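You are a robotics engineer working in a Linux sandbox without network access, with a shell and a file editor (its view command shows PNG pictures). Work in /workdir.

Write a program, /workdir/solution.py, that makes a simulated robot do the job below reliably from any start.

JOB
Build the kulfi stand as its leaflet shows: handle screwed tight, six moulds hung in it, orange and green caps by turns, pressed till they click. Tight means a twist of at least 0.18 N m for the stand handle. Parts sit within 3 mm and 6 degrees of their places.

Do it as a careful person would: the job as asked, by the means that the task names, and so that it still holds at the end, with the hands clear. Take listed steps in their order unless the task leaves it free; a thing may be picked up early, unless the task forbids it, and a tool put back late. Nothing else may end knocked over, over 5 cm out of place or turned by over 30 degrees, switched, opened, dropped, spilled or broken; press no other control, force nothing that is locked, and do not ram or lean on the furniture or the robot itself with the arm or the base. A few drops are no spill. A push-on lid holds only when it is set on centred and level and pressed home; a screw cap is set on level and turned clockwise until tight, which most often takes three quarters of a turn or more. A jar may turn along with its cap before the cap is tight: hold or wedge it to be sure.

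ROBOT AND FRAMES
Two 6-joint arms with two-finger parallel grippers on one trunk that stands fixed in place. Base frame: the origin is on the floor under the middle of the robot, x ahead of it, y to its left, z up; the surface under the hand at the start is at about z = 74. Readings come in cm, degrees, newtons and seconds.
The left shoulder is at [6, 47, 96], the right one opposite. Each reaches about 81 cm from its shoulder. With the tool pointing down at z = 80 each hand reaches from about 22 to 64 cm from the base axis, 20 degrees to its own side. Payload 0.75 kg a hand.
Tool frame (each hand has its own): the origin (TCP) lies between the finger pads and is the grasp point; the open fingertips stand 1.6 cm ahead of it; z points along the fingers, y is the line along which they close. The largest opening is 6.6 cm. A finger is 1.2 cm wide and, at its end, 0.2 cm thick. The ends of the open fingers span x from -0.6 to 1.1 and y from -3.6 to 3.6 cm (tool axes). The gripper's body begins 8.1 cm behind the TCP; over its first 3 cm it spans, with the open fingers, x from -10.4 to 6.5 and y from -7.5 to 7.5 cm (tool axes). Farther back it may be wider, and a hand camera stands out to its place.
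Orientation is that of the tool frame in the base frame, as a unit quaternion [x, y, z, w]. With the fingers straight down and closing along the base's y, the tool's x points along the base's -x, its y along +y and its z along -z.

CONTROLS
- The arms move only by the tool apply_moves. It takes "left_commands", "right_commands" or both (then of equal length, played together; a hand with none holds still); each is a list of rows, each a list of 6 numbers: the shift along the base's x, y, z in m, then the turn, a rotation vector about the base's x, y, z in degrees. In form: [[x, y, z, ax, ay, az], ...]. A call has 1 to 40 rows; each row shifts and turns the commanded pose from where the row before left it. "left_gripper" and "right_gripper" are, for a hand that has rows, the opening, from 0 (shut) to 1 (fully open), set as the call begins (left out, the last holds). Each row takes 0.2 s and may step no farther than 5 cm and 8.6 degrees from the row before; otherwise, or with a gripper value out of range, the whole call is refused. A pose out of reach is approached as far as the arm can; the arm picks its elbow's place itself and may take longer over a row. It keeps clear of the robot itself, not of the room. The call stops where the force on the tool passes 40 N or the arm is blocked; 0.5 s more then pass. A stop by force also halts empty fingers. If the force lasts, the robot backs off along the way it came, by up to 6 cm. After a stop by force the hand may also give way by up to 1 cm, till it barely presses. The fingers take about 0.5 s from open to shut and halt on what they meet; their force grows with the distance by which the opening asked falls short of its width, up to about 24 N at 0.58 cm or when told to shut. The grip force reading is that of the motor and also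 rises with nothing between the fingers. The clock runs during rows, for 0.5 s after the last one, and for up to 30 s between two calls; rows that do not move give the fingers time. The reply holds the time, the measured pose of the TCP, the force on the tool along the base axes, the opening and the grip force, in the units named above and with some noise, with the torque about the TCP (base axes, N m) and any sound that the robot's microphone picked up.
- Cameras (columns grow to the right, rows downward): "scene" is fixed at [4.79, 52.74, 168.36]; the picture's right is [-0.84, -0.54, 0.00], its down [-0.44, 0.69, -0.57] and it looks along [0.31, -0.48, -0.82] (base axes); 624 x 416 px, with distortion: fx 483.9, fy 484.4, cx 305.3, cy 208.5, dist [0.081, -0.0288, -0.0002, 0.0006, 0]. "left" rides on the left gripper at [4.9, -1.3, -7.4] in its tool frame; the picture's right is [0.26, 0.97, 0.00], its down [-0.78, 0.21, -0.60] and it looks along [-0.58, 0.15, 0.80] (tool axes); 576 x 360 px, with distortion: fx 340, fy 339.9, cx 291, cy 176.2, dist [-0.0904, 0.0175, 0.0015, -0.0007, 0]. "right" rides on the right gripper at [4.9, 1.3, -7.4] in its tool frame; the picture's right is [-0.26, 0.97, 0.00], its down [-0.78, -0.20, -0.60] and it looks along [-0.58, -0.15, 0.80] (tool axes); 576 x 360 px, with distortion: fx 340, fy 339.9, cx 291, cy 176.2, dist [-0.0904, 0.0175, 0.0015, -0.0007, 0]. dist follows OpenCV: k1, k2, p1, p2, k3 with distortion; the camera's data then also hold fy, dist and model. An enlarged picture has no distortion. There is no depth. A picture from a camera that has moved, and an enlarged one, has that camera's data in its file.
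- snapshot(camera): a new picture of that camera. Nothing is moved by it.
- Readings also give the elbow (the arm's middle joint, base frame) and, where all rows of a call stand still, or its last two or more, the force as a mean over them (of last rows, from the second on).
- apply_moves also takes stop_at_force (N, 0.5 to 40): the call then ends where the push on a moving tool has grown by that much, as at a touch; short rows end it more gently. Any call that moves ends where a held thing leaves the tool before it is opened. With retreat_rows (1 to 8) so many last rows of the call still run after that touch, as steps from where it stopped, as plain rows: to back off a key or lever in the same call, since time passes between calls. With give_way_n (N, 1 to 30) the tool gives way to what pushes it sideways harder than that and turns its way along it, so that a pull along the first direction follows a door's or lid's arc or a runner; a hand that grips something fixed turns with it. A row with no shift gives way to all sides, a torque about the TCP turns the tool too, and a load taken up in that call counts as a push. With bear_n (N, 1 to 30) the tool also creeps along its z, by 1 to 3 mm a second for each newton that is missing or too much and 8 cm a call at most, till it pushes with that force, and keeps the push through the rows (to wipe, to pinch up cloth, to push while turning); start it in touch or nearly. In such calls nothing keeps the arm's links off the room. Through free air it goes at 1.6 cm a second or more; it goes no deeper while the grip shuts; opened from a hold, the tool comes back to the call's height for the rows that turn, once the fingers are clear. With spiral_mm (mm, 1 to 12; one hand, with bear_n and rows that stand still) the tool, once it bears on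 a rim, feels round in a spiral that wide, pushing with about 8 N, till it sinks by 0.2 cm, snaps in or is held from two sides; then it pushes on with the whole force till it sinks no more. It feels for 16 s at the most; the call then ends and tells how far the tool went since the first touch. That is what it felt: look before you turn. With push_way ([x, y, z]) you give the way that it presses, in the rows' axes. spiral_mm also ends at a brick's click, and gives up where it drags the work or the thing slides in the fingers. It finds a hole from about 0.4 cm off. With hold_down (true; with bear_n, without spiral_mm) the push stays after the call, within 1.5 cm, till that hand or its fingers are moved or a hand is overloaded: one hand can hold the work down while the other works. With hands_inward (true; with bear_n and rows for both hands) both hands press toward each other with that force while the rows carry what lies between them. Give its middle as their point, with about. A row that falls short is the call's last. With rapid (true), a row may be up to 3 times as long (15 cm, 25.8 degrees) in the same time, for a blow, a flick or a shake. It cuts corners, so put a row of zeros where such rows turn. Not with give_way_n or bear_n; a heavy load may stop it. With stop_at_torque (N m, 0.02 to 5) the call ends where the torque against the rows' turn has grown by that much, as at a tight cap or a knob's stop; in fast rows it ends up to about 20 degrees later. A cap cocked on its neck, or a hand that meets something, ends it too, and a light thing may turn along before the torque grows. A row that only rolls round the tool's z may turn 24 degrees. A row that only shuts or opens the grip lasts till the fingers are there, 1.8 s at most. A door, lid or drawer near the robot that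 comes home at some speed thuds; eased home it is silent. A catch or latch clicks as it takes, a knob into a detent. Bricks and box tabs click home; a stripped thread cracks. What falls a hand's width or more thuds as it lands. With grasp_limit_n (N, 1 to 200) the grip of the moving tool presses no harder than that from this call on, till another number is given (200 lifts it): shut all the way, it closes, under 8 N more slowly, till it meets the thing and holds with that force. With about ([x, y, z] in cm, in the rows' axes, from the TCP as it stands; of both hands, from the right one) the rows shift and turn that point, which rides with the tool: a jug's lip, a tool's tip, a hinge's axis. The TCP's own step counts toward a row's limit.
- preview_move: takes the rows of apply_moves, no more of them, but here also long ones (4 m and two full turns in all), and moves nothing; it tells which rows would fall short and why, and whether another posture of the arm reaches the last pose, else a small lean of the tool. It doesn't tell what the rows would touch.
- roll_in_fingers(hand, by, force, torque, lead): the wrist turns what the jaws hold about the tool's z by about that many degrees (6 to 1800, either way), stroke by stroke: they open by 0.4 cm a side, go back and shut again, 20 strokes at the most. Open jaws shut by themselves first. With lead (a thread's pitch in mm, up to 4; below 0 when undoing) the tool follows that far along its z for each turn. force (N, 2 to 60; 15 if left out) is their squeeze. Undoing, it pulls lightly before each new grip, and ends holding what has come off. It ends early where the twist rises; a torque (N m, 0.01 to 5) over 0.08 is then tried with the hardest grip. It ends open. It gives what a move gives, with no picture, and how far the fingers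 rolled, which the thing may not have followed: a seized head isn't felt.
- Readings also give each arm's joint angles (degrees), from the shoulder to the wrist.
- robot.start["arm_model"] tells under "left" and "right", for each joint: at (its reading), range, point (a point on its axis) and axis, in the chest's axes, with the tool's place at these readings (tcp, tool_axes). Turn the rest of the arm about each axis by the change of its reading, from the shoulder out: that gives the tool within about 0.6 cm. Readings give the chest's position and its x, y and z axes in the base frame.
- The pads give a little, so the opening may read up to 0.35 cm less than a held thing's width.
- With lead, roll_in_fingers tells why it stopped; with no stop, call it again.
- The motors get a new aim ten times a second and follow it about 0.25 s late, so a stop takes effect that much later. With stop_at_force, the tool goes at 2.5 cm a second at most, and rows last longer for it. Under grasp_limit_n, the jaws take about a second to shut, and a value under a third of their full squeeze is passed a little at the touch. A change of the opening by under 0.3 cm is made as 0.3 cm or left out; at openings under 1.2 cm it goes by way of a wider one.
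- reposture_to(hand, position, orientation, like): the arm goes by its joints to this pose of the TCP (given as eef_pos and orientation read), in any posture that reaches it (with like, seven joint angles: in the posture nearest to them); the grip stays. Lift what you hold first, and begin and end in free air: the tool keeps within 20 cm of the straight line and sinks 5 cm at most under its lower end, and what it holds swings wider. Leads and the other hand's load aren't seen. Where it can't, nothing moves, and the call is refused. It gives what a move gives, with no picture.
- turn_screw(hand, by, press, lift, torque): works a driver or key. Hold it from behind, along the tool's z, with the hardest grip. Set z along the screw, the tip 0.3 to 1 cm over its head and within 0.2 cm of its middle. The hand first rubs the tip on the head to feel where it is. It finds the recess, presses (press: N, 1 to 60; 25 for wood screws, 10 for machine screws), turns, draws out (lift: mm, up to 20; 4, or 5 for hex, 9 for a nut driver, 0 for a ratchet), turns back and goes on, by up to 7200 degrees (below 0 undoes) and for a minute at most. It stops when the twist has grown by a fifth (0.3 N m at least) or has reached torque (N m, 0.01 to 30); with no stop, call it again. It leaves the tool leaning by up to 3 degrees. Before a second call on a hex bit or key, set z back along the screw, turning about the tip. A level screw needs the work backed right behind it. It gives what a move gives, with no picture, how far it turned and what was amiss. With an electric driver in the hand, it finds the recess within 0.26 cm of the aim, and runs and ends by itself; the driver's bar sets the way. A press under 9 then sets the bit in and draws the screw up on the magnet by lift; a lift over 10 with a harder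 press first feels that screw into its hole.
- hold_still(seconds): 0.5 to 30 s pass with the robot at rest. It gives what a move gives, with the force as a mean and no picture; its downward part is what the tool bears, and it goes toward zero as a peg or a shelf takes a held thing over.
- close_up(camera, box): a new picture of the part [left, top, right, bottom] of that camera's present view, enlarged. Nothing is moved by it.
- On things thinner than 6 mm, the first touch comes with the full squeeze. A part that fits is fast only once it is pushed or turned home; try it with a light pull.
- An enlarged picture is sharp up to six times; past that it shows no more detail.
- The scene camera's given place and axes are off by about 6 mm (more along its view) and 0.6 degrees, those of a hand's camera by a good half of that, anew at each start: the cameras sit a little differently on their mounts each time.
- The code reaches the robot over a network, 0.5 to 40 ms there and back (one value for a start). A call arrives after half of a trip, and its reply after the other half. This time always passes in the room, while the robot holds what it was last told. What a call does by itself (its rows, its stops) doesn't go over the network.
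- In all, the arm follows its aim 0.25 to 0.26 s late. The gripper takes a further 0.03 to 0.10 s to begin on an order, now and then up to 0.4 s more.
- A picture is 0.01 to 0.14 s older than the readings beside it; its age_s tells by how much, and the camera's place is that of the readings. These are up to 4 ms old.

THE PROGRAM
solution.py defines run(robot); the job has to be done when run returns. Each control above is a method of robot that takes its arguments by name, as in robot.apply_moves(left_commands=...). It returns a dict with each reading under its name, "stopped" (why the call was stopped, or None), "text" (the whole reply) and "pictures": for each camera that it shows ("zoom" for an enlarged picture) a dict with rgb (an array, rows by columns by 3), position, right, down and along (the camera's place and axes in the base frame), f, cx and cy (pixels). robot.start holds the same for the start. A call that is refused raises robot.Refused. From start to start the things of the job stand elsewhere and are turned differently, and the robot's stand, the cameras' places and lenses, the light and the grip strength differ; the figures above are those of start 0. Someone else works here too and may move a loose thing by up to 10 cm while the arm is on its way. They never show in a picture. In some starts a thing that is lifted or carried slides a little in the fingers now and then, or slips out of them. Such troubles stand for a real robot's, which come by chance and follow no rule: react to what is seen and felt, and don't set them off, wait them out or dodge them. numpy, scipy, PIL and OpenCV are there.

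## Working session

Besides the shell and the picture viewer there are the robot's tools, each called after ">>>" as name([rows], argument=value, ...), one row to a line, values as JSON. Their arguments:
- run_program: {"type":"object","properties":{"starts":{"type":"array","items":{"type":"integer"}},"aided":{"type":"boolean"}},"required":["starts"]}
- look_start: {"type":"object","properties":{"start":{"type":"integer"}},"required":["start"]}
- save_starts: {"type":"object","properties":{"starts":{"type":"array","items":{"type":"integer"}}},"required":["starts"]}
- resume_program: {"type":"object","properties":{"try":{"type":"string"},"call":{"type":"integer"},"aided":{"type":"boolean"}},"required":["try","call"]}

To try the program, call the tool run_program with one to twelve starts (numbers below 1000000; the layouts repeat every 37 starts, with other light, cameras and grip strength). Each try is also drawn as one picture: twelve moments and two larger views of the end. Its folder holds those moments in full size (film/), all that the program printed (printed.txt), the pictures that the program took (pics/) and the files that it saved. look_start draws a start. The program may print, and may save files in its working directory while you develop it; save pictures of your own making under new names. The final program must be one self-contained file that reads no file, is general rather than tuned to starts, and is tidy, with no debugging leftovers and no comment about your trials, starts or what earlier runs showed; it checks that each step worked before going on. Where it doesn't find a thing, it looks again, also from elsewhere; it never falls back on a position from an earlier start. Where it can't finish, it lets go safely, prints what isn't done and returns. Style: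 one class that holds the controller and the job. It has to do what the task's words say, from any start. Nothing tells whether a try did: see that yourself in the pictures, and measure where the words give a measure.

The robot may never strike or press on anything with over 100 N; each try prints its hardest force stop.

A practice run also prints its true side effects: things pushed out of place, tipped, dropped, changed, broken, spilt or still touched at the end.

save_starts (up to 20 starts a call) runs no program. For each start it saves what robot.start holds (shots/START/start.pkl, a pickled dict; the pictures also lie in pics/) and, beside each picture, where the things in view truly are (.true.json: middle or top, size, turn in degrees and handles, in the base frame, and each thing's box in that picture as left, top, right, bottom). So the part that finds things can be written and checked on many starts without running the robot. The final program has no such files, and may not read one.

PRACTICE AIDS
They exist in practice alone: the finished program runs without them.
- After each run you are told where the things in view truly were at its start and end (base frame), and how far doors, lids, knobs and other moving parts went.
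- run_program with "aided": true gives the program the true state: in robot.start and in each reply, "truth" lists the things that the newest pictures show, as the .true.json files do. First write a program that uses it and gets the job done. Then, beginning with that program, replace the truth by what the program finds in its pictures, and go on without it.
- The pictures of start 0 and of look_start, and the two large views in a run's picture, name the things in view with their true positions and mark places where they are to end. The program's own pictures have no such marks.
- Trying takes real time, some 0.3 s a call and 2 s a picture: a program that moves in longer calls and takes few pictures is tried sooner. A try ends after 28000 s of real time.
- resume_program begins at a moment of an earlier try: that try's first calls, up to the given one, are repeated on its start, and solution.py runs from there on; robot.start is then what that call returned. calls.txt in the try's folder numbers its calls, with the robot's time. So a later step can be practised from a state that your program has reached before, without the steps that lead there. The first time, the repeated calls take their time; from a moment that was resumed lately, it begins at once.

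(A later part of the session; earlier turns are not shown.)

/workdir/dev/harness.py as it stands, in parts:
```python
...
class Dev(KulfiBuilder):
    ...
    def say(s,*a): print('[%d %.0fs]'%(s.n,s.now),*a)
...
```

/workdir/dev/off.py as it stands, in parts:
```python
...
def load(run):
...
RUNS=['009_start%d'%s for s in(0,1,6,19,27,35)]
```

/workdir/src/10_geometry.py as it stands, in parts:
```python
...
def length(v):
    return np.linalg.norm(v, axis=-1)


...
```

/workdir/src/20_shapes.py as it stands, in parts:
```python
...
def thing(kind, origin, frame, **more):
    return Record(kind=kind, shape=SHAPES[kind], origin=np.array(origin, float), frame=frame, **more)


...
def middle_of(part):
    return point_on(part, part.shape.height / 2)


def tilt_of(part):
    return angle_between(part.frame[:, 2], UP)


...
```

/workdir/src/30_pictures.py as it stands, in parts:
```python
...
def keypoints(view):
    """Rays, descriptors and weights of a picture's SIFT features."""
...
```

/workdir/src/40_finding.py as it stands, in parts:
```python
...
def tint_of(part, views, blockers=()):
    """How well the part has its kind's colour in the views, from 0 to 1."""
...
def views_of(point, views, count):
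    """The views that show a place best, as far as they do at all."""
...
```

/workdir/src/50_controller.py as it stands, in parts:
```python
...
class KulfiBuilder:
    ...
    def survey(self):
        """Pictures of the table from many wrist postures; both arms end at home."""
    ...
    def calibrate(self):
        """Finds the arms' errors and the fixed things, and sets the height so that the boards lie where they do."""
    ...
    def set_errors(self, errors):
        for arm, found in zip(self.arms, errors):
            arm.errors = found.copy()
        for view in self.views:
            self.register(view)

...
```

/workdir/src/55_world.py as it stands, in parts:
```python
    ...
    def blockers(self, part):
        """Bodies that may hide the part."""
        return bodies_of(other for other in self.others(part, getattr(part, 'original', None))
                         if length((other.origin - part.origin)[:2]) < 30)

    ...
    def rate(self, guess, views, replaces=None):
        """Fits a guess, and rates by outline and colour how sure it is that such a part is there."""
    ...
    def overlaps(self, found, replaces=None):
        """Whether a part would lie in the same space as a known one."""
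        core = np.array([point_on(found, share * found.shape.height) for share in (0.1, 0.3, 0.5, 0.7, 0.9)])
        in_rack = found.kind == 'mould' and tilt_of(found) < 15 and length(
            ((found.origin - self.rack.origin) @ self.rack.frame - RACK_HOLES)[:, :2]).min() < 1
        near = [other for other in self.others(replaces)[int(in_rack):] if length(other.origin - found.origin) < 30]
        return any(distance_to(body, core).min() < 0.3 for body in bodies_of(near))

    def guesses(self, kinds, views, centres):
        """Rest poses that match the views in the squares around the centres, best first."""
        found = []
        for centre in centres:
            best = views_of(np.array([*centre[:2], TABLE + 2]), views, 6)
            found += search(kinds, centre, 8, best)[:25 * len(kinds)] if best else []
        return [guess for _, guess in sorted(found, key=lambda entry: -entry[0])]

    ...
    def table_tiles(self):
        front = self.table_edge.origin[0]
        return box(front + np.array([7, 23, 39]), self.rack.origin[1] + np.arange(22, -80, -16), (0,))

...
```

```bash
cd /workdir && cat src/50_controller.py src/55_world.py src/90_run.py dev/harness.py dev/off.py dev/t6.py dev/x1.py dev/build.py dev/mont.py
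```

```text
# ---------------------------------------------------------------- controller and job

SURVEY = (    # point looked at (x, y to the arm's own side), distance, azimuth to the middle, lean, roll
    ((58, 36), 44, 15, 40, 20), ((56, 4), 42, 45, 42, 0), ((54, 34), 48, -5, 30, -40), ((45, 30), 41, 55, 15, 30),
    ((50, 22), 45, 25, 30, -70), ((50, 12), 48, 55, 30, -40), ((38, 44), 46, 35, 10, -60), ((30, 40), 48, 45, 15, -40),
    ((54, 16), 40, 72, 45, 0), ((44, 8), 46, 40, 20, 25), ((34, 4), 46, 60, 15, 50), ((54, 22), 40, -22, 45, 0),
    ((52, 22), 45, 25, 30, 70), ((44, 38), 46, 35, 15, 80), ((52, 44), 48, -40, 0, 70))
PARTS = {'foot': 1, 'disc': 1, 'orange cap': 3, 'green cap': 3, 'handle': 1, 'sleeve': 1, 'mould': 6}
SURE = {('foot', False): 0.42, ('disc', False): 0.42, ('orange cap', False): 0.55, ('green cap', False): 0.55,
        ('handle', False): 0.45, ('handle', True): 0.45, ('sleeve', False): 0.55, ('sleeve', True): 0.55,
        ('mould', False): 0.45, ('mould', True): 0.42}


class KulfiBuilder:
    """Drives both arms, keeps a model of what is on the table, and does the job."""

    def __init__(self, robot):
        self.robot = robot
        self.arms = [Record(name=name, side=side, errors=np.zeros(15), held=None, trim=np.zeros((2, 6)))
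                     for name, side in (('left', -1), ('right', 1))]
        self.left, self.right = self.arms
        self.note(robot.start)
        for arm in self.arms:
            arm.aim, arm.grip = arm.q.copy(), arm.gap
        self.parts, self.views = [], []
        self.rack = self.cap_board = self.table_edge = None
        self.scenery = np.zeros((0, 3))

    # ------------------------------------------------------------ readings and calibrated poses

    def note(self, reply):
        self.reply = reply
        for arm in self.arms:
            frame = Rotation.from_quat(reply[arm.name + '_orientation']).as_matrix()
            arm.q = inverse(arm.side, np.array(reply[arm.name + '_eef_pos'], float), frame)
            joints = np.delete(reply[arm.name + '_joint angles'], 2)
            if abs(arm.q - joints).max() > 3:
                arm.q = joints
            arm.gap = reply[arm.name + '_finger_gap']
            arm.force = np.array(reply[arm.name + '_contact_force'])

    def call(self, control, **arguments):
        reply = getattr(self.robot, control)(**arguments)
        if 'left_eef_pos' in reply:
            self.note(reply)
        return reply

    def other(self, arm):
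        return self.right if arm is self.left else self.left

    def links(self, arm, q=None):
        """True TCP, tool frame, elbow and wrist at the present or given readings."""
        tcp, frame, elbow, wrist = forward(arm.side, (arm.q if q is None else q) + arm.errors[:6])
        return tcp + arm.errors[6:9], frame, elbow + arm.errors[6:9], wrist + arm.errors[6:9]

    def tool(self, arm, q=None):
        return self.links(arm, q)[:2]

    def joints_for(self, arm, tcp, frame):
        return inverse(arm.side, tcp - arm.errors[6:9], frame) - arm.errors[:6]

    def arm_bodies(self, arm):
        """Gripper and forearm as convex bodies where they are now."""
        tcp, frame, elbow, wrist = self.links(arm)
        forearm = hull(box((-4, 4), (-4, 4), (-3, FOREARM + 3)))
        return ([placed(body, tcp, frame) for body in gripper(arm.side, round(arm.gap * 10))]
                + [placed(forearm, elbow, frame_along(unit(wrist - elbow)))])

    # ------------------------------------------------------------ moving

    def follow(self, arm, path, speed=1.0, grip=None, touching=False, settle=0, **options):
        """Runs through joint waypoints, leading each joint by its play. False if the robot stopped early."""
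        middle, half = joint_play(arm.q)
        edges = middle + [-half, half] + arm.trim
        slack = (arm.q - arm.aim - edges[0]) / (edges[1] - edges[0])
        if touching or abs(path[-1] - arm.q).max() > 8:
            slack = np.clip(slack, 0, 1)
        aims, last, run = [arm.aim], arm.q, np.zeros(6)
        for q in path:
            step = q - last
            run = np.where(step * run >= 0, run + step, step)
            slack = np.clip(slack - step / 0.25, np.minimum(slack, 0), np.maximum(slack, 1))
            middle, half = joint_play(q)
            edges = middle + [-half, half] + arm.trim
            aims.append(q - edges[0] - slack * (edges[1] - edges[0]))
            last = q
        if not self.command(arm, aims, speed, grip, settle, **options):
            return False
        if not touching:
            miss = np.clip(arm.trim + arm.q - last, -0.5, 0.5) - arm.trim
            arm.trim += 0.5 * miss * [(run > 0.4) & (slack <= 0), (run < -0.4) & (slack >= 1)]
            arm.trim[1] = np.maximum(arm.trim[1], arm.trim[0] - 1.6 * half)
        return True

    def command(self, arm, aims, speed=1.0, grip=None, settle=0, **options):
        """Sends joint commands as rows of tool steps. False if the robot stopped early."""
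        tcps, frames = forward(arm.side, np.array(aims))[:2]
        rows = []
        for shift, before, after in zip(np.diff(tcps, axis=0), frames, frames[1:]):
            rotation = turn_of(after @ before.T)
            count = int(max(length(shift) / 4.5, length(rotation) / 8.3) / speed) + 1
            rows += [[*(shift / count / 100), *(rotation / count)]] * count
        rows += [[0] * 6] * settle
        if grip is not None:
            arm.grip = grip
            options[arm.name + '_gripper'] = float(np.clip(grip / FULL_GAP, 0, 1))
        arm.aim = aims[-1]
        for first in range(0, len(rows), 40):
            reply = self.call('apply_moves', **{arm.name + '_commands': rows[first:first + 40]}, **options)
            if reply['stopped']:
                arm.aim = arm.q.copy()
                return False
        return True

    def sweep(self, arm, start, end, speed=1.0):
        """Waypoints of an even joint move that starts and ends gently."""
        tcps, frames = self.tool(arm, np.linspace(start, end, 9))
        rows = max(length(np.diff(tcps, axis=0)).sum() / 4.0,
                   length(turn_of(frames[1:] @ np.swapaxes(frames[:-1], 1, 2))).sum() / 7.5) / speed
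        count = int(rows) + 2
        pace = np.minimum(np.minimum(np.arange(count), np.arange(count)[::-1]) + 0.5, 1)
        return start + (np.cumsum(pace) / pace.sum())[:, None] * (end - start)

    def reposture(self, arm, q):
        """Goes to joint angles by the robot's own planner, after which the commanded pose is known exactly."""
        tcp, frame = forward(arm.side, q)[:2]
        try:
            reply = self.call('reposture_to', hand=arm.name, position=list(tcp), like=list(np.insert(q, 2, 0)),
                              orientation=list(Rotation.from_matrix(frame).as_quat()))
        except self.robot.Refused:
            return False
        arm.aim = arm.q.copy() if reply['stopped'] else q
        return not reply['stopped']

    def home_joints(self, arm):
        return np.array([-5.0, -25, 100, 0, 100, 0])

    # ------------------------------------------------------------ pictures and calibration

    def picture(self, arm, zoom=None):
        """A picture of a hand's camera, or of a box in it, with the camera's calibrated pose."""
        if zoom is None:
            shot = self.call('snapshot', camera=arm.name)['pictures'][arm.name]
        else:
            shot = self.call('close_up', camera=arm.name, box=[int(side) for side in zoom])['pictures']['zoom']
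        frame = Rotation.from_matrix(np.c_[shot['right'], shot['down'], shot['along']]).as_matrix()
        view = Record(rgb=shot['rgb'], side=arm.side, q=arm.q, read_pose=(np.array(shot['position'], float), frame),
                      focal=np.array([shot['f'], shot.get('fy', shot['f'])]), centre=np.array([shot['cx'], shot['cy']]),
                      distortion=np.array(shot.get('dist', np.zeros(5)), float),
                      postures=[(each.q, each.gap) for each in self.arms])
        return self.register(view)

    def register(self, view):
        """Sets a view's camera pose, and the robot's bodies in it, by the present calibration."""
        view.eye, view.frame = camera_pose(view.side, self.arms[view.side > 0].errors, view.q, *view.read_pose)
        view.robot = []
        for arm, (q, gap) in zip(self.arms, view.postures):
            bodies = self.arm_bodies(Record(side=arm.side, errors=arm.errors, q=q, gap=gap))
            view.robot += bodies[:2] if arm.side == view.side else bodies
        return view

    def survey(self):
        """Pictures of the table from many wrist postures; both arms end at home."""
        for arm in sorted(self.arms, key=lambda each: abs(self.tool(each)[0][1])):
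            if not self.reposture(arm, self.home_joints(arm)):
                self.follow(arm, self.sweep(arm, arm.q, self.home_joints(arm)))
            self.command(arm, [arm.aim] * 2, grip=FULL_GAP)
        for arm in self.arms:
            for (x, y), distance, azimuth, lean, roll in SURVEY:
                pose = aimed_camera(arm.side, np.array([x, -arm.side * y, 76]), distance, arm.side * azimuth, lean,
                                    -arm.side * roll)
                if self.follow(arm, self.sweep(arm, arm.q, self.joints_for(arm, *pose)), settle=2):
                    view = self.picture(arm)
                    view.features = keypoints(view)
                    self.views.append(view)
            self.follow(arm, self.sweep(arm, arm.q, self.home_joints(arm)))

    def calibrate(self):
        """Finds the arms' errors and the fixed things, and sets the height so that the boards lie where they do."""
        errors, _, points = bundle_adjust(self.views, np.array([arm.errors for arm in self.arms]))
        self.set_errors(errors)
        self.rack = self.find_fixture('rack', (52, 27), 20)
        self.cap_board = self.find_fixture('cap board', (50, -27), 20)
        rise = BOARD_TOP - (self.rack.origin[2] + self.cap_board.origin[2]) / 2
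        errors[:, 8] += rise
        self.set_errors(errors)
        self.rack.origin[2] = self.cap_board.origin[2] = BOARD_TOP
        between = (self.rack.origin + self.cap_board.origin) / 2
        self.table_edge = self.find_fixture('table edge', between - (BOARD[0] + 8) * X, 5)
        self.scenery = self.scenery_from(points + rise * UP)

    def set_errors(self, errors):
        for arm, found in zip(self.arms, errors):
            arm.errors = found.copy()
        for view in self.views:
            self.register(view)

    def find_fixture(self, kind, centre, radius):
        views = views_of(np.array([*centre[:2], TABLE]), self.views, 12)
        guesses = [guess for _, guess in search([kind], centre, radius, views[:8], 0.8)[:4]]
        return max((fit(guess, views, loose_spread(guess, 0.5)) for guess in guesses), key=lambda part: part.support)

    def scenery_from(self, points):
        """Points on the leaflet and on the things beside the mould board, from the triangulated features."""
        points = points[(points[:, 2] > TABLE + 1.2) & (points[:, 2] < 112) & (points[:, 0] > 15) & (points[:, 0] < 110)]
        points = points[(length(points[:, None] - points) < 4).sum(1) >= 4]
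        beside = points[((points - self.rack.origin) @ self.rack.frame[:, 1] > BOARD[1] + 3) & (points[:, 2] < 82)]
        behind = points[points[:, 0] > min(self.rack.origin[0], self.cap_board.origin[0]) + BOARD[0]]
        if len(behind) < 20:
            return beside
        corners = behind[np.random.default_rng(0).integers(len(behind), size=(3, 400))]
        normals = unit(np.cross(corners[1] - corners[0], corners[2] - corners[0]))
        on = (abs(behind @ normals.T - (corners[0] * normals).sum(1)) < 0.5) & (abs(normals[:, 0]) > 0.5)
        sheet = behind[on[:, on.sum(0).argmax()]]
        centre = sheet.mean(0)
        across = unit(np.cross(UP, np.linalg.svd(sheet - centre, full_matrices=False)[2][2]))
        upward = np.linalg.svd(sheet - centre - np.outer((sheet - centre) @ across, across), full_matrices=False)[2][0]
        upward *= np.sign(upward[2])
        sideways, rising = (sheet - centre) @ across, (sheet - centre) @ upward
        grid = box(np.arange(sideways.min() - 3, sideways.max() + 4, 1.2),
                   np.arange((TABLE - centre[2]) / upward[2], rising.max() + 4, 1.2), (0,))
        return np.r_[beside, centre + grid[:, :1] * across + grid[:, 1:2] * upward]

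    # ------------------------------------------------------------ what is where

    def ground(self, points):
        """Height of the table or board under points."""
        height = np.full(points.shape[:-1], TABLE)
        for board in (self.rack, self.cap_board):
            height[(abs((points - board.origin) @ board.frame[:, :2]) < np.array(BOARD) + 0.3).all(-1)] = BOARD_TOP
        return height

    def others(self, *but):
        """The parts that lie or stand somewhere, and the rack."""
        return [self.rack] + [part for part in self.parts if part.place not in ('hand', 'lost')
                              and not any(part is each for each in but)]

    def blockers(self, part):
        """Bodies that may hide the part."""
        return bodies_of(other for other in self.others(part, getattr(part, 'original', None))
                         if length((other.origin - part.origin)[:2]) < 30)

    def obstacles(self, *but):
        return np.concatenate([self.scenery] + [skin_of(part) for part in self.others(*but)])

    def rate(self, guess, views, replaces=None):
        """Fits a guess, and rates by outline and colour how sure it is that such a part is there."""
        guess.original = replaces
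        blockers = self.blockers(guess)
        found = fit(guess, views, loose_spread(guess), blockers)
        found.rating = (found.support * (0.4 + 0.6 * min(1, 1.4 * tint_of(found, views, blockers)))
                        * found.evidence / (found.evidence + 8) / SURE[found.kind, tilt_of(found) > 45])
        lowest = skin_of(found)[:, 2].min()
        if not TABLE - 0.6 < lowest < BOARD_TOP + 1.2 or self.overlaps(found, replaces):
            found.rating = 0.0
        return found

    def overlaps(self, found, replaces=None):
        """Whether a part would lie in the same space as a known one."""
        core = np.array([point_on(found, share * found.shape.height) for share in (0.1, 0.3, 0.5, 0.7, 0.9)])
        in_rack = found.kind == 'mould' and tilt_of(found) < 15 and length(
            ((found.origin - self.rack.origin) @ self.rack.frame - RACK_HOLES)[:, :2]).min() < 1
        near = [other for other in self.others(replaces)[int(in_rack):] if length(other.origin - found.origin) < 30]
        return any(distance_to(body, core).min() < 0.3 for body in bodies_of(near))

    def guesses(self, kinds, views, centres):
        """Rest poses that match the views in the squares around the centres, best first."""
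        found = []
        for centre in centres:
            best = views_of(np.array([*centre[:2], TABLE + 2]), views, 6)
            found += search(kinds, centre, 8, best)[:25 * len(kinds)] if best else []
        return [guess for _, guess in sorted(found, key=lambda entry: -entry[0])]

    def candidates(self, kind, guesses, views, count, replaces=None):
        """The first guesses of a kind that don't clash with known parts, fitted and sorted by their rating."""
        rated = []
        for guess in guesses:
            if len(rated) == count:
                break
            if guess.kind == kind and not self.overlaps(guess, replaces) and not any(
                    length(middle_of(guess) - middle_of(other)) < 1 and angle_between(
                        guess.frame[:, 2], other.frame[:, 2]) < 20 for other in rated):
                rated.append(self.rate(guess, views_of(middle_of(guess), views, 8), replaces))
        return sorted(rated, key=lambda found: -found.rating)

    def table_tiles(self):
        front = self.table_edge.origin[0]
        return box(front + np.array([7, 23, 39]), self.rack.origin[1] + np.arange(22, -80, -16), (0,))

    def take_stock(self):
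        """Finds every part in the survey pictures; doubtful ones get a close look."""
        guesses = self.guesses(list(PARTS), self.views, self.table_tiles())
        for kind, count in PARTS.items():
            missing = count
            for _ in range(2):
                for found in self.candidates(kind, guesses, self.views, 30 if kind == 'mould' else 2 * count + 4):
                    if missing and found.rating > 1.1 and not self.overlaps(found):
                        self.parts.append(thing(kind, found.origin, found.frame, place='loose'))
                        missing -= 1
                if not missing:
                    break
            self.parts += [thing(kind, np.zeros(3), np.eye(3), place='lost') for _ in range(missing)]
        for part in self.parts:
            if part.place == 'lost':
                self.confirm(part, self.candidates(part.kind, guesses, self.views, 30)[:4])


def run(robot):
    KulfiBuilder(robot).build()
import pickle,time,traceback,os
np.set_printoptions(precision=2,suppress=True,linewidth=200)
class Dev(KulfiBuilder):
    def __init__(s,robot):
        s.calls=[]; s.shots=[]; s.truth={}; s.t0=time.time(); s.n=0; s.now=0
        super().__init__(robot)
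    def call(s,control,**kw):
        r=super().call(control,**kw); s.n+=1; s.now=r.get('time_s',s.now)
        s.calls.append(dict(n=s.n,control=control,kw={k:v for k,v in kw.items() if 'commands' not in k},reply={k:v for k,v in r.items() if k not in('pictures',)},aims=[a.aim.copy() for a in s.arms],qs=[a.q.copy() for a in s.arms]))
        if r.get('stopped'): s.say('STOPPED',control,r['stopped'])
        ex=[l for l in r['text'].split('\n') if l.strip() and l.split(':')[0] not in r and control not in('snapshot','close_up') and 'allow' not in l]
        if ex: s.say('TEXT',control,ex)
        return r
    def say(s,*a): print('[%d %.0fs]'%(s.n,s.now),*a)
    def picture(s,arm,zoom=None):
        v=super().picture(arm,zoom); v.n=s.n; v.truth=s.calls[-1]['reply'].get('truth'); s.shots.append(v); return v
    def save(s):
        slim=[Record(**{k:(cv2.imencode('.png',x)[1] if k=='rgb' else x) for k,x in vars(v).items() if k not in('lab','features','maps')}) for v in s.shots]
        pickle.dump(dict(calls=s.calls,shots=slim,errors=[a.errors for a in s.arms],scenery=s.scenery,start={k:v for k,v in s.robot.start.items() if k!='pictures'}),open('log.pkl','wb'))
def run(robot):
    d=Dev(robot)
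    try: experiment(d)
    except Exception: print(traceback.format_exc())
    d.say('real %.0f s, cpu %.0f s'%(time.time()-d.t0,time.process_time())); d.save(); print('\n'*3000)
import glob,pickle,sys,time
sys.path.insert(0,'/workdir/dev')
from mont import mont
exec(compile(''.join(open(f).read() for f in sorted(glob.glob('/workdir/src/[0-8]*.py'))),'SRC','exec'))
np.set_printoptions(precision=2,suppress=True,linewidth=200)
def load(run):
    D=pickle.load(open(glob.glob('/workdir/runs/'+run+'*')[0]+'/log.pkl' if '_' not in run else '/workdir/runs/'+run+'/log.pkl','rb'))
    for v in D['shots']: v.rgb=cv2.imdecode(v.rgb,cv2.IMREAD_COLOR)
    d=KulfiBuilder(Record(start=D['start'])); d.D=D; d.views=D['shots'][:24]; d.scenery=D['scenery']
    for a,e in zip(d.arms,D['errors']): a.errors=e
    T={}
    for v in d.views:
        for t in v.truth or []:
            if 'centre' in t: T[t['name'],tuple(np.round(t['centre']))]=t
    d.truth=list(T.values())
    return d
def true_axis(t): return spin(2,t['yaw']-90)@spin(1,t['tilt'])@UP
def draw(v,P,im=None,col=(255,0,0),z=2):
    if im is None: im=cv2.resize(v.rgb[...,::-1],None,fx=z,fy=z,interpolation=cv2.INTER_CUBIC)
    for u in project(v,P):
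        if abs(u).max()<5000: cv2.circle(im,tuple(np.int32(((u+.5)*z-.5)*16)),12,col,-1,cv2.LINE_AA,4)
    return im
RUNS=['009_start%d'%s for s in(0,1,6,19,27,35)]
from off import *
for r in RUNS if len(sys.argv)<2 else sys.argv[1:]:
    d=load(r); t0=time.time(); d.views=[v for v in d.D['shots'][:30] if hasattr(v,'distortion') and v.distortion.any()][:30]
    for v in d.views: v.features=keypoints(v)
    d.calibrate(); print(r,'rack',d.rack.origin,'%.2f'%d.rack.support,'edge',d.table_edge.origin,bearing(d.table_edge.frame[:,0]).round(1),'%.2f'%d.table_edge.support,'scenery',d.scenery.min(0).round(),d.scenery.max(0).round(),'%.1f'%(time.time()-t0))
    def err(p):
        T=[t for t in d.truth if p.kind in t['name']]; return min((middle_of(p)-t['centre'] for t in T),key=length)
    def confirm(part,C):
        print('   confirm',part.kind,*['%s%.2f%s'%('+' if length(err(c)-sh)<.7 else '-',c.rating,'L' if tilt_of(c)>45 else 'U') for c in C])
        for c in C:
            if length(err(c)-sh)<.7: part.origin,part.frame,part.place=c.origin,c.frame,'loose'; return
    def conf(part,C):
        global sh; sh=np.median([err(p) for p in d.parts if p.place!='lost'],0); confirm(part,C)
    d.confirm=conf; d.take_stock(); sh=np.median([err(p) for p in d.parts if p.place!='lost'],0)
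    print('  ',sh,*['%s %.2f'%(p.kind[:3],length(err(p)-sh)) for p in d.parts],'%.1f'%(time.time()-t0))
def experiment(d):
    print(os.cpu_count(),os.path.exists('/workdir/NOTES.md'),os.getcwd())
    d.survey(); d.say('surveyed',time.process_time()); C=d.calibrate(); d.say('calibrated',time.process_time())
    print(np.array([a.errors for a in d.arms]),len(d.scenery))
    rng=np.random.default_rng(0)
    for arm in d.arms:
        for p,lean in(([40,14,96],0),([48,10,96],10),([52,4,96],40)):
            p=np.array(p)*[1,-arm.side,1.]; R=spin(2,arm.side*38)@spin(1,180-lean)
            d.follow(arm,d.sweep(arm,arm.q,d.joints_for(arm,p+2*UP,R)))
            for k in range(3):
                t=p+rng.normal(size=3)*[.3,.3,0]-k*UP; E=[]
                for it in range(4):
                    d.follow(arm,[d.joints_for(arm,t,R)],settle=1); E.append(d.tool(arm)[0]-t)
                print(arm.name,lean,*E)
        print(arm.trim)
        d.follow(arm,d.sweep(arm,arm.q,d.home_joints(arm)))
import sys,glob
src=''.join(open(f).read() for f in sorted(glob.glob('/workdir/src/[0-8]*.py')))
if len(sys.argv)>1: src+='\n\n'+open('/workdir/dev/harness.py').read()+''.join(open(f).read() for f in sys.argv[1:])
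else: src+=open('/workdir/src/90_run.py').read()
compile(src,'solution.py','exec'); open('/workdir/solution.py','w').write(src)
import sys,cv2,numpy as np
def mont(files,out,cols=3,scale=1):
    ims=[cv2.imread(f) if isinstance(f,str) else f for f in files]
    ims=[cv2.resize(i,None,fx=scale,fy=scale,interpolation=cv2.INTER_CUBIC if scale>1 else cv2.INTER_AREA) for i in ims]
    h=max(i.shape[0] for i in ims);w=max(i.shape[1] for i in ims)
    rows=(len(ims)+cols-1)//cols
    M=np.zeros((rows*h,cols*w,3),np.uint8)
    for k,i in enumerate(ims):
        M[k//cols*h:k//cols*h+i.shape[0],k%cols*w:k%cols*w+i.shape[1]]=i
    cv2.imwrite(out,M)
if __name__=='__main__':
    mont(sys.argv[4:],sys.argv[1],int(sys.argv[2]),float(sys.argv[3]))
```

View /workdir/start0/pics/000_scene.png

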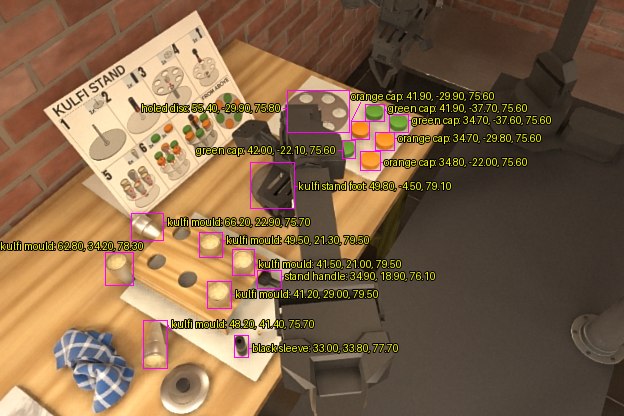

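```bash
cd /workdir && cat > dev/x2.py <<'E'
def experiment(d):
    d.survey(); d.say('surveyed',time.process_time()); d.calibrate(); d.say('calibrated',time.process_time())
    print(np.array([a.errors for a in d.arms]),len(d.scenery))
E
python3 dev/build.py dev/x2.py && cat shots/0/*scene*.true.json | head -c 1500; ls shots/0 shots/0/pics
```

```text
shots/0:
pics
start.pkl

shots/0/pics:
000_left.json
000_left.png
000_left.true.json
000_right.json
000_right.png
000_right.true.json
000_scene.json
000_scene.png
000_scene.true.jsoncat: 'shots/0/*scene*.true.json': No such file or directory
```

>>> run_program(starts=[0,1,6,19,27,35], aided=true)

```text
start 0: the program ran to its end; ended at 85 s after 66 calls; force stops 0; side effects: none; picture: runs/010_start0/film.png
truly, at the start (base frame, cm): kulfi stand foot middle [49.8, -4.5, 79.1], turned -173.0 degrees; black sleeve middle [33.0, 33.8, 77.7], turned -40.0 degrees; holed disc middle [55.4, -29.9, 75.8], turned -90.0 degrees; kulfi mould middle [41.2, 29.0, 79.5], turned 92.0 degrees; kulfi mould middle [48.2, 41.4, 75.7], turned 170.0 degrees; kulfi mould middle [62.8, 34.2, 78.3], turned -121.0 degrees; kulfi mould middle [41.5, 21.0, 79.5], turned 92.0 degrees; kulfi mould middle [49.5, 21.3, 79.5], turned 92.0 degrees; kulfi mould middle [66.2, 22.9, 75.7], turned 38.0 degrees; stand handle middle [34.9, 18.9, 76.1], turned -88.0 degrees; orange cap middle [34.8, -22.0, 75.6], turned 90.0 degrees; green cap middle [34.7, -37.6, 75.6], turned 90.0 degrees; orange cap middle [34.7, -29.8, 75.6], turned 90.0 degrees; green cap middle [42.0, -22.1, 75.6], turned 90.0 degrees; orange cap middle [41.9, -29.9, 75.6], turned 90.0 degrees; green cap middle [41.9, -37.7, 75.6], turned 90.0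 degrees
truly, at the end (base frame, cm): kulfi stand foot middle [49.8, -4.5, 79.1], turned -173.0 degrees; black sleeve middle [33.0, 33.8, 77.7], turned -40.0 degrees; holed disc middle [55.4, -29.9, 75.8], turned -90.0 degrees; kulfi mould middle [41.2, 29.0, 79.5], turned 92.0 degrees; kulfi mould middle [48.2, 41.4, 75.7], turned 170.0 degrees; kulfi mould middle [62.8, 34.2, 78.3], turned -121.0 degrees; kulfi mould middle [41.5, 21.0, 79.5], turned 92.0 degrees; kulfi mould middle [49.5, 21.3, 79.5], turned 92.0 degrees; kulfi mould middle [66.2, 22.9, 75.7], turned 38.0 degrees; stand handle middle [34.9, 18.9, 76.1], turned -88.0 degrees; orange cap middle [34.8, -22.0, 75.6], turned 90.0 degrees; green cap middle [34.7, -37.6, 75.6], turned 90.0 degrees; orange cap middle [34.7, -29.8, 75.6], turned 90.0 degrees; green cap middle [42.0, -22.1, 75.6], turned 90.0 degrees; orange cap middle [41.9, -29.9, 75.6], turned 90.0 degrees; green cap middle [41.9, -37.7, 75.6], turned 90.0 degrees

start 1: the program ran to its end; ended at 84 s after 66 calls; force stops 0; side effects: none; picture: runs/010_start1/film.png
truly, at the start (base frame, cm): kulfi stand foot middle [34.2, -8.6, 79.1], turned 2.0 degrees; black sleeve middle [55.6, 7.4, 76.9], turned -61.0 degrees; holed disc middle [50.5, -35.1, 75.8], turned -88.0 degrees; kulfi mould middle [41.4, 32.8, 79.1], turned 159.0 degrees; kulfi mould middle [45.0, 25.0, 79.5], turned 90.0 degrees; kulfi mould middle [53.0, 25.0, 79.5], turned 90.0 degrees; kulfi mould middle [28.3, 22.6, 79.1], turned 53.0 degrees; kulfi mould middle [45.0, 17.0, 79.5], turned 90.0 degrees; kulfi mould middle [53.0, 17.0, 79.5], turned 90.0 degrees; stand handle middle [24.0, 17.6, 75.7], turned 129.0 degrees; orange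 cap middle [24.5, -25.7, 75.3], turned -92.0 degrees; green cap middle [26.6, -46.3, 75.5], turned 120.0 degrees; orange cap middle [25.3, -35.6, 75.4], turned 98.0 degrees; green cap middle [31.2, -21.7, 75.3], turned 5.0 degrees; orange cap middle [37.0, -35.4, 75.6], turned 92.0 degrees; green cap middle [37.2, -43.2, 75.6], turned 92.0 degrees
truly, at the end (base frame, cm): kulfi stand foot middle [34.2, -8.6, 79.1], turned 2.0 degrees; black sleeve middle [55.6, 7.4, 76.9], turned -61.0 degrees; holed disc middle [50.5, -35.1, 75.8], turned -88.0 degrees; kulfi mould middle [41.4, 32.8, 79.1], turned 159.0 degrees; kulfi mould middle [45.0, 25.0, 79.5], turned 90.0 degrees; kulfi mould middle [53.0, 25.0, 79.5], turned 90.0 degrees; kulfi mould middle [28.3, 22.6, 79.1], turned 53.0 degrees; kulfi mould middle [45.0, 17.0, 79.5], turned 90.0 degrees; kulfi mould middle [53.0, 17.0, 79.5], turned 90.0 degrees; stand handle middle [24.0, 17.6, 75.7], turned 129.0 degrees; orange cap middle [24.5, -25.7, 75.3], turned -92.0 degrees; green cap middle [26.6, -46.3, 75.5], turned 120.0 degrees; orange cap middle [25.3, -35.6, 75.4], turned 98.0 degrees; green cap middle [31.2, -21.7, 75.3], turned 5.0 degrees; orange cap middle [37.0, -35.4, 75.6], turned 92.0 degrees; green cap middle [37.2, -43.2, 75.6], turned 92.0 degrees

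start 6: the program ran to its end; ended at 84 s after 66 calls; force stops 0; side effects: none; picture: runs/010_start6/film.png
truly, at the start (base frame, cm): kulfi stand foot middle [53.9, -7.5, 79.1], turned -174.0 degrees; black sleeve middle [46.1, 38.3, 77.7], turned 111.0 degrees; holed disc middle [53.0, -30.0, 75.8], turned -90.0 degrees; kulfi mould middle [42.0, 30.0, 79.5], turned 90.0 degrees; kulfi mould middle [50.0, 30.0, 79.5], turned 90.0 degrees; kulfi mould middle [58.0, 30.0, 79.5], turned 90.0 degrees; kulfi mould middle [37.3, 12.1, 78.3], turned 165.0 degrees; kulfi mould middle [53.9, 9.8, 76.0], turned 2.0 degrees; kulfi mould middle [58.0, 22.0, 79.5], turned 90.0 degrees; stand handle middle [31.9, 24.1, 76.1], turned -161.0 degrees; orange cap middle [29.6, -17.8, 75.4], turned 169.0 degrees; green cap middle [32.4, -42.3, 75.6], turned -105.0 degrees; orange cap middle [28.0, -30.7, 75.5], turned 19.0 degrees; green cap middle [39.4, -19.1, 75.6], turned 136.0 degrees; orange cap middle [39.5, -30.0, 75.6], turned 90.0 degrees; green cap middle [39.5, -37.8, 75.6], turned 90.0 degrees
truly, at the end (base frame, cm): kulfi stand foot middle [53.9, -7.5, 79.1], turned -174.0 degrees; black sleeve middle [46.1, 38.3, 77.7], turned 111.0 degrees; holed disc middle [53.0, -30.0, 75.8], turned -90.0 degrees; kulfi mould middle [42.0, 30.0, 79.5], turned 90.0 degrees; kulfi mould middle [50.0, 30.0, 79.5], turned 90.0 degrees; kulfi mould middle [58.0, 30.0, 79.5], turned 90.0 degrees; kulfi mould middle [37.3, 12.1, 78.3], turned 165.0 degrees; kulfi mould middle [53.9, 9.8, 76.0], turned 2.0 degrees; kulfi mould middle [58.0, 22.0, 79.5], turned 90.0 degrees; stand handle middle [31.9, 24.1, 76.1], turned -161.0 degrees; orange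 cap middle [29.6, -17.8, 75.4], turned 169.0 degrees; green cap middle [32.4, -42.3, 75.6], turned -105.0 degrees; orange cap middle [28.0, -30.7, 75.5], turned 19.0 degrees; green cap middle [39.4, -19.1, 75.6], turned 136.0 degrees; orange cap middle [39.5, -30.0, 75.6], turned 90.0 degrees; green cap middle [39.5, -37.8, 75.6], turned 90.0 degrees

start 19: the program ran to its end; ended at 86 s after 66 calls; force stops 0; side effects: none; picture: runs/010_start19/film.png
truly, at the start (base frame, cm): kulfi stand foot middle [60.9, -10.5, 79.1], turned -3.0 degrees; black sleeve middle [41.8, 6.7, 75.0], turned 115.0 degrees; holed disc middle [68.0, -35.0, 75.8], turned -90.0 degrees; kulfi mould middle [58.0, 24.4, 79.5], turned 90.0 degrees; kulfi mould middle [64.7, 34.8, 76.1], turned -1.0 degrees; kulfi mould middle [74.0, 24.4, 79.5], turned 90.0 degrees; kulfi mould middle [61.7, 4.4, 76.0], turned 175.0 degrees; kulfi mould middle [66.0, 16.4, 79.5], turned 90.0 degrees; kulfi mould middle [74.0, 16.4, 79.5], turned 90.0 degrees; stand handle middle [48.6, 9.2, 75.7], turned -87.0 degrees; orange cap middle [47.4, -21.2, 75.3], turned -81.0 degrees; green cap middle [43.5, -46.6, 75.3], turned 94.0 degrees; orange cap middle [47.3, -35.0, 75.6], turned 90.0 degrees; green cap middle [54.5, -27.2, 75.6], turned 90.0 degrees; orange cap middle [54.5, -35.0, 75.6], turned 90.0 degrees; green cap middle [54.8, -45.6, 75.6], turned -17.0 degrees
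truly, at the end (base frame, cm): kulfi stand foot middle [60.9, -10.5, 79.1], turned -3.0 degrees; black sleeve middle [41.8, 6.7, 75.0], turned 115.0 degrees; holed disc middle [68.0, -35.0, 75.8], turned -90.0 degrees; kulfi mould middle [58.0, 24.4, 79.5], turned 90.0 degrees; kulfi mould middle [64.7, 34.8, 76.1], turned -1.0 degrees; kulfi mould middle [74.0, 24.4, 79.5], turned 90.0 degrees; kulfi mould middle [61.7, 4.4, 76.0], turned 175.0 degrees; kulfi mould middle [66.0, 16.4, 79.5], turned 90.0 degrees; kulfi mould middle [74.0, 16.4, 79.5], turned 90.0 degrees; stand handle middle [48.6, 9.2, 75.7], turned -87.0 degrees; orange cap middle [47.4, -21.2, 75.3], turned -81.0 degrees; green cap middle [43.5, -46.6, 75.3], turned 94.0 degrees; orange cap middle [47.3, -35.0, 75.6], turned 90.0 degrees; green cap middle [54.5, -27.2, 75.6], turned 90.0 degrees; orange cap middle [54.5, -35.0, 75.6], turned 90.0 degrees; green cap middle [54.8, -45.6, 75.6], turned -17.0 degrees

start 27: the program ran to its end; ended at 84 s after 66 calls; force stops 0; side effects: none; picture: runs/010_start27/film.png
truly, at the start (base frame, cm): kulfi stand foot middle [58.2, 9.8, 79.1], turned 35.0 degrees; black sleeve middle [68.9, 49.8, 76.9], turned 80.0 degrees; holed disc middle [58.0, -20.0, 75.8], turned -90.0 degrees; kulfi mould middle [45.8, 39.7, 79.5], turned 90.0 degrees; kulfi mould middle [53.8, 39.7, 79.5], turned 90.0 degrees; kulfi mould middle [70.1, 40.9, 76.0], turned -98.0 degrees; kulfi mould middle [50.1, 24.8, 79.1], turned -166.0 degrees; kulfi mould middle [53.8, 31.7, 79.5], turned 90.0 degrees; kulfi mould middle [62.3, 25.4, 79.1], turned 135.0 degrees; stand handle middle [40.0, 22.0, 75.7], turned -33.0 degrees; orange cap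 middle [37.1, -6.8, 75.4], turned 114.0 degrees; green cap middle [34.6, -30.3, 75.6], turned 114.0 degrees; orange cap middle [32.0, -16.0, 75.3], turned 57.0 degrees; green cap middle [50.6, -6.7, 75.4], turned 85.0 degrees; orange cap middle [44.5, -20.0, 75.6], turned 90.0 degrees; green cap middle [44.5, -27.8, 75.6], turned 90.0 degrees
truly, at the end (base frame, cm): kulfi stand foot middle [58.2, 9.8, 79.1], turned 35.0 degrees; black sleeve middle [68.9, 49.8, 76.9], turned 80.0 degrees; holed disc middle [58.0, -20.0, 75.8], turned -90.0 degrees; kulfi mould middle [45.8, 39.7, 79.5], turned 90.0 degrees; kulfi mould middle [53.8, 39.7, 79.5], turned 90.0 degrees; kulfi mould middle [70.1, 40.9, 76.0], turned -98.0 degrees; kulfi mould middle [50.1, 24.8, 79.1], turned -166.0 degrees; kulfi mould middle [53.8, 31.7, 79.5], turned 90.0 degrees; kulfi mould middle [62.3, 25.4, 79.1], turned 135.0 degrees; stand handle middle [40.0, 22.0, 75.7], turned -33.0 degrees; orange cap middle [37.1, -6.8, 75.4], turned 114.0 degrees; green cap middle [34.6, -30.3, 75.6], turned 114.0 degrees; orange cap middle [32.0, -16.0, 75.3], turned 57.0 degrees; green cap middle [50.6, -6.7, 75.4], turned 85.0 degrees; orange cap middle [44.5, -20.0, 75.6], turned 90.0 degrees; green cap middle [44.5, -27.8, 75.6], turned 90.0 degrees

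start 35: the program ran to its end; ended at 84 s after 66 calls; force stops 0; side effects: none; picture: runs/010_start35/film.png
truly, at the start (base frame, cm): kulfi stand foot middle [55.2, -14.1, 79.1], turned -9.0 degrees; black sleeve middle [38.6, 27.2, 77.7], turned 6.0 degrees; holed disc middle [62.2, -43.7, 75.8], turned 0.0 degrees; kulfi mould middle [51.5, 24.8, 79.1], turned -3.0 degrees; kulfi mould middle [55.9, 18.5, 79.5], turned 87.0 degrees; kulfi mould middle [63.9, 18.0, 79.5], turned 87.0 degrees; kulfi mould middle [41.6, 10.2, 79.1], turned -98.0 degrees; kulfi mould middle [53.5, 1.1, 76.2], turned -5.0 degrees; kulfi mould middle [65.2, 3.0, 79.1], turned -153.0 degrees; stand handle middle [31.6, 16.7, 75.3], turned 179.0 degrees; orange cap middle [39.2, -30.4, 75.6], turned 8.0 degrees; green cap middle [32.7, -51.9, 75.3], turned -20.0 degrees; orange cap middle [33.2, -42.0, 75.5], turned 26.0 degrees; green cap middle [51.5, -30.2, 75.6], turned -126.0 degrees; orange cap middle [44.5, -40.0, 75.6], turned 90.0 degrees; green cap middle [41.8, -51.4, 75.6], turned 171.0 degrees
truly, at the end (base frame, cm): kulfi stand foot middle [55.2, -14.1, 79.1], turned -9.0 degrees; black sleeve middle [38.6, 27.2, 77.7], turned 6.0 degrees; holed disc middle [62.2, -43.7, 75.8], turned 0.0 degrees; kulfi mould middle [51.5, 24.8, 79.1], turned -3.0 degrees; kulfi mould middle [63.9, 18.0, 79.5], turned 87.0 degrees; kulfi mould middle [41.6, 10.2, 79.1], turned -98.0 degrees; kulfi mould middle [53.5, 1.1, 76.2], turned -5.0 degrees; kulfi mould middle [65.2, 3.0, 79.1], turned -153.0 degrees; stand handle middle [31.6, 16.7, 75.3], turned 179.0 degrees; orange cap middle [39.2, -30.4, 75.6], turned 8.0 degrees; green cap middle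 [32.7, -51.9, 75.3], turned -20.0 degrees; orange cap middle [33.2, -42.0, 75.5], turned 26.0 degrees; green cap middle [51.5, -30.2, 75.6], turned -126.0 degrees; orange cap middle [44.5, -40.0, 75.6], turned 90.0 degrees; green cap middle [41.8, -51.4, 75.6], turned 171.0 degrees; red tiffin tin middle [37.9, 45.2, 76.3], turned -90.0 degrees
```

```bash
cd /workdir && sed -i "s/RUNS=\['009_start/RUNS=['010_start/; s/D\['shots'\]\[:24\]/D['shots'][:30]/" dev/off.py && cat >> dev/off.py <<'E'
def ready(run):
    import os
    d=load(run); f='/workdir/tmp/%s.cal'%run
    if not os.path.exists(f):
        for v in d.views: v.features=keypoints(v)
        d.calibrate(); pickle.dump((np.array([a.errors for a in d.arms]),[(p.kind,p.origin,p.frame) for p in(d.rack,d.cap_board,d.table_edge)],d.scenery),open(f,'wb'))
    e,F,d.scenery=pickle.load(open(f,'rb')); d.set_errors(e); d.rack,d.cap_board,d.table_edge=[thing(*p) for p in F]
    return d
E
cat > dev/t7.py <<'E'
from off import *
for r in RUNS if len(sys.argv)<2 else sys.argv[1:]:
    d=ready(r); t0=time.time()
    G=d.guesses(['mould'],d.views,d.table_tiles())
    print(r,len(G),'%.1f'%(time.time()-t0))
    for t in d.truth:
        if 'mould' not in t['name']: continue
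        near=[(k,g) for k,g in enumerate(G) if length((middle_of(g)-t['centre'])[:2])<2.2 and (tilt_of(g)>45)==(t['tilt']>45)]
        print(' ',t['centre'],t['tilt'],end=' ')
        for k,g in near[:2]:
            V=views_of(middle_of(g),d.views,8); f=d.rate(g,V)
            print('| #%d ov%d'%(k,d.overlaps(g)),middle_of(g)-t['centre'],'->',middle_of(f)-t['centre'],'s%.2f t%.2f r%.2f'%(f.support,tint_of(f,V,d.blockers(f)),f.rating),end=' ')
        print()
E
cd dev && python3 t7.py
```

```text
010_start0 525 5.2
  [41.2, 29.0, 79.5] 0 | #1 ov0 [ 0.86 -0.1  -0.2 ] -> [0.6  0.26 0.21] s0.74 t1.00 r1.63 
  [48.2, 41.4, 75.7] 77 | #50 ov0 [0.36 0.5  0.3 ] -> [0.45 0.36 0.19] s0.67 t0.63 r1.46 
  [62.8, 34.2, 78.3] 0 | #0 ov0 [0.76 0.2  0.  ] -> [0.49 0.37 0.3 ] s0.66 t1.00 r1.44 
  [41.5, 21.0, 79.5] 0 | #4 ov0 [ 0.56 -0.1  -0.2 ] -> [0.59 0.24 0.25] s0.70 t1.00 r1.54 | #272 ov0 [-1.44 -1.6  -1.2 ] -> [-1.09 -2.84 -1.19] s0.10 t1.00 r0.00 
  [49.5, 21.3, 79.5] 0 | #18 ov0 [ 0.56  0.1  -0.2 ] -> [0.55 0.28 0.37] s0.64 t1.00 r1.40 
  [66.2, 22.9, 75.7] 77 | #108 ov0 [0.86 0.   0.3 ] -> [0.54 0.28 0.15] s0.59 t0.98 r1.38 
010_start1 525 5.1
  [41.4, 32.8, 79.1] 0 | #0 ov0 [-0.14  0.51  0.2 ] -> [0.   0.32 0.05] s0.73 t1.00 r1.61 
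  [45.0, 25.0, 79.5] 0 | #2 ov0 [ 0.26  0.31 -0.2 ] -> [0.08 0.32 0.05] s0.66 t1.00 r1.45 
  [53.0, 25.0, 79.5] 0 | #3 ov0 [ 0.26  0.31 -0.2 ] -> [0.05 0.42 0.12] s0.63 t1.00 r1.38 
  [28.3, 22.6, 79.1] 0 | #1 ov0 [-0.04  0.21  0.2 ] -> [0.07 0.27 0.17] s0.65 t1.00 r1.41 
  [45.0, 17.0, 79.5] 0 | #4 ov0 [ 0.26  0.31 -0.2 ] -> [0.16 0.3  0.04] s0.66 t1.00 r1.44 
  [53.0, 17.0, 79.5] 0 | #6 ov0 [ 0.26  0.31 -0.2 ] -> [0.13 0.41 0.18] s0.64 t1.00 r1.41 
010_start6 525 5.2
  [42.0, 30.0, 79.5] 0 | #1 ov0 [-0.86  0.62 -0.2 ] -> [-0.65  0.55 -0.06] s0.75 t1.00 r1.64 
  [50.0, 30.0, 79.5] 0 | #5 ov0 [-0.86  0.62 -0.2 ] -> [-0.7   0.68  0.18] s0.61 t1.00 r1.33 
  [58.0, 30.0, 79.5] 0 | #9 ov0 [-0.36  0.62 -0.2 ] -> [-0.61  0.72  0.18] s0.58 t1.00 r1.28 
  [37.3, 12.1, 78.3] 0 | #0 ov0 [-0.66  0.52  0.  ] -> [-0.49  0.54  0.04] s0.68 t1.00 r1.50 
  [53.9, 9.8, 76.0] 86 | #3 ov0 [-0.26  0.32  0.  ] -> [-0.42  0.63 -0.03] s0.52 t1.00 r1.22 | #224 ov0 [ 0.24 -1.18  0.  ] -> [-0.36  0.52 -0.18] s0.47 t0.95 r1.11 
  [58.0, 22.0, 79.5] 0 | #18 ov0 [-0.36  0.62 -0.2 ] -> [-0.57  0.73  0.18] s0.56 t1.00 r1.23 
010_start19 525 4.9
  [58.0, 24.4, 79.5] 0 | #14 ov0 [ 1.17 -0.51 -0.2 ] -> [ 0.86 -0.5   0.32] s0.61 t1.00 r1.34 | #242 ov0 [ 0.17  1.99 -1.2 ] -> [ 0.41  1.82 -1.35] s0.12 t1.00 r0.26 
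  [64.7, 34.8, 76.1] 90 | #62 ov0 [ 0.47 -0.41 -0.1 ] -> [ 0.18 -0.49 -0.06] s0.30 t0.92 r0.69 | #153 ov0 [ 0.47 -0.91 -0.1 ] -> [ 0.2  -0.51 -0.11] s0.30 t0.89 r0.69 
  [74.0, 24.4, 79.5] 0 | #2 ov0 [ 1.67 -0.51 -0.2 ] -> [ 0.83 -0.5   0.37] s0.65 t1.00 r1.42 | #382 ov0 [ 0.17  1.99 -1.2 ] -> [ 0.    1.36 -1.44] s0.14 t1.00 r0.30 
  [61.7, 4.4, 76.0] 86 | #6 ov0 [ 0.97 -1.01  0.  ] -> [ 0.79 -0.54  0.08] s0.54 t0.98 r1.26 
  [66.0, 16.4, 79.5] 0 | #97 ov0 [ 1.17 -0.51 -0.2 ] -> [ 0.82 -0.53  0.32] s0.54 t1.00 r1.18 
  [74.0, 16.4, 79.5] 0 | #139 ov0 [ 1.17 -0.51 -0.2 ] -> [ 0.99 -0.58  0.25] s0.60 t1.00 r1.30 
010_start27 525 4.3
  [45.8, 39.7, 79.5] 0 | #1 ov0 [ 0.25 -0.24 -0.2 ] -> [ 0.07 -0.24  0.5 ] s0.74 t1.00 r1.63 
  [53.8, 39.7, 79.5] 0 | #2 ov0 [ 0.25 -0.24 -0.2 ] -> [ 0.14 -0.21  0.42] s0.67 t1.00 r1.46 
  [70.1, 40.9, 76.0] 86 | #24 ov0 [ 0.45 -0.44  0.  ] -> [ 0.12 -0.29  0.09] s0.65 t0.98 r1.49 
  [50.1, 24.8, 79.1] 0 | #0 ov0 [-0.05 -0.34  0.2 ] -> [ 0.08 -0.24  0.37] s0.64 t1.00 r1.41 
  [53.8, 31.7, 79.5] 0 | #46 ov0 [ 0.75 -0.24 -0.2 ] -> [ 0.14 -0.25  0.4 ] s0.66 t1.00 r1.45 
  [62.3, 25.4, 79.1] 0 | #5 ov0 [ 0.25 -0.44  0.2 ] -> [ 0.1  -0.25  0.35] s0.58 t1.00 r1.27 
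010_start35 525 4.8
  [51.5, 24.8, 79.1] 0 | #0 ov0 [-0.1   0.67  0.2 ] -> [-0.01  0.75  0.17] s0.58 t1.00 r1.28 
  [55.9, 18.5, 79.5] 0 | #37 ov0 [ 0.5   0.47 -0.2 ] -> [0.11 0.73 0.2 ] s0.50 t1.00 r1.10 
  [63.9, 18.0, 79.5] 0 | #120 ov0 [ 0.5   0.97 -0.2 ] -> [0.12 0.94 0.17] s0.52 t1.00 r1.12 | #459 ov0 [-1.   -1.03 -1.2 ] -> [-1.59 -1.22 -2.61] s0.08 t1.00 r0.00 
  [41.6, 10.2, 79.1] 0 | #3 ov0 [0.3  0.77 0.2 ] -> [0.22 0.62 0.04] s0.53 t1.00 r1.16 
  [53.5, 1.1, 76.2] 92 | #16 ov0 [ 0.4   0.37 -0.2 ] -> [ 0.33  0.71 -0.04] s0.47 t0.97 r1.10 
  [65.2, 3.0, 79.1] 0 | #1 ov0 [0.2  0.97 0.2 ] -> [0.22 0.95 0.2 ] s0.54 t1.00 r1.18 
```

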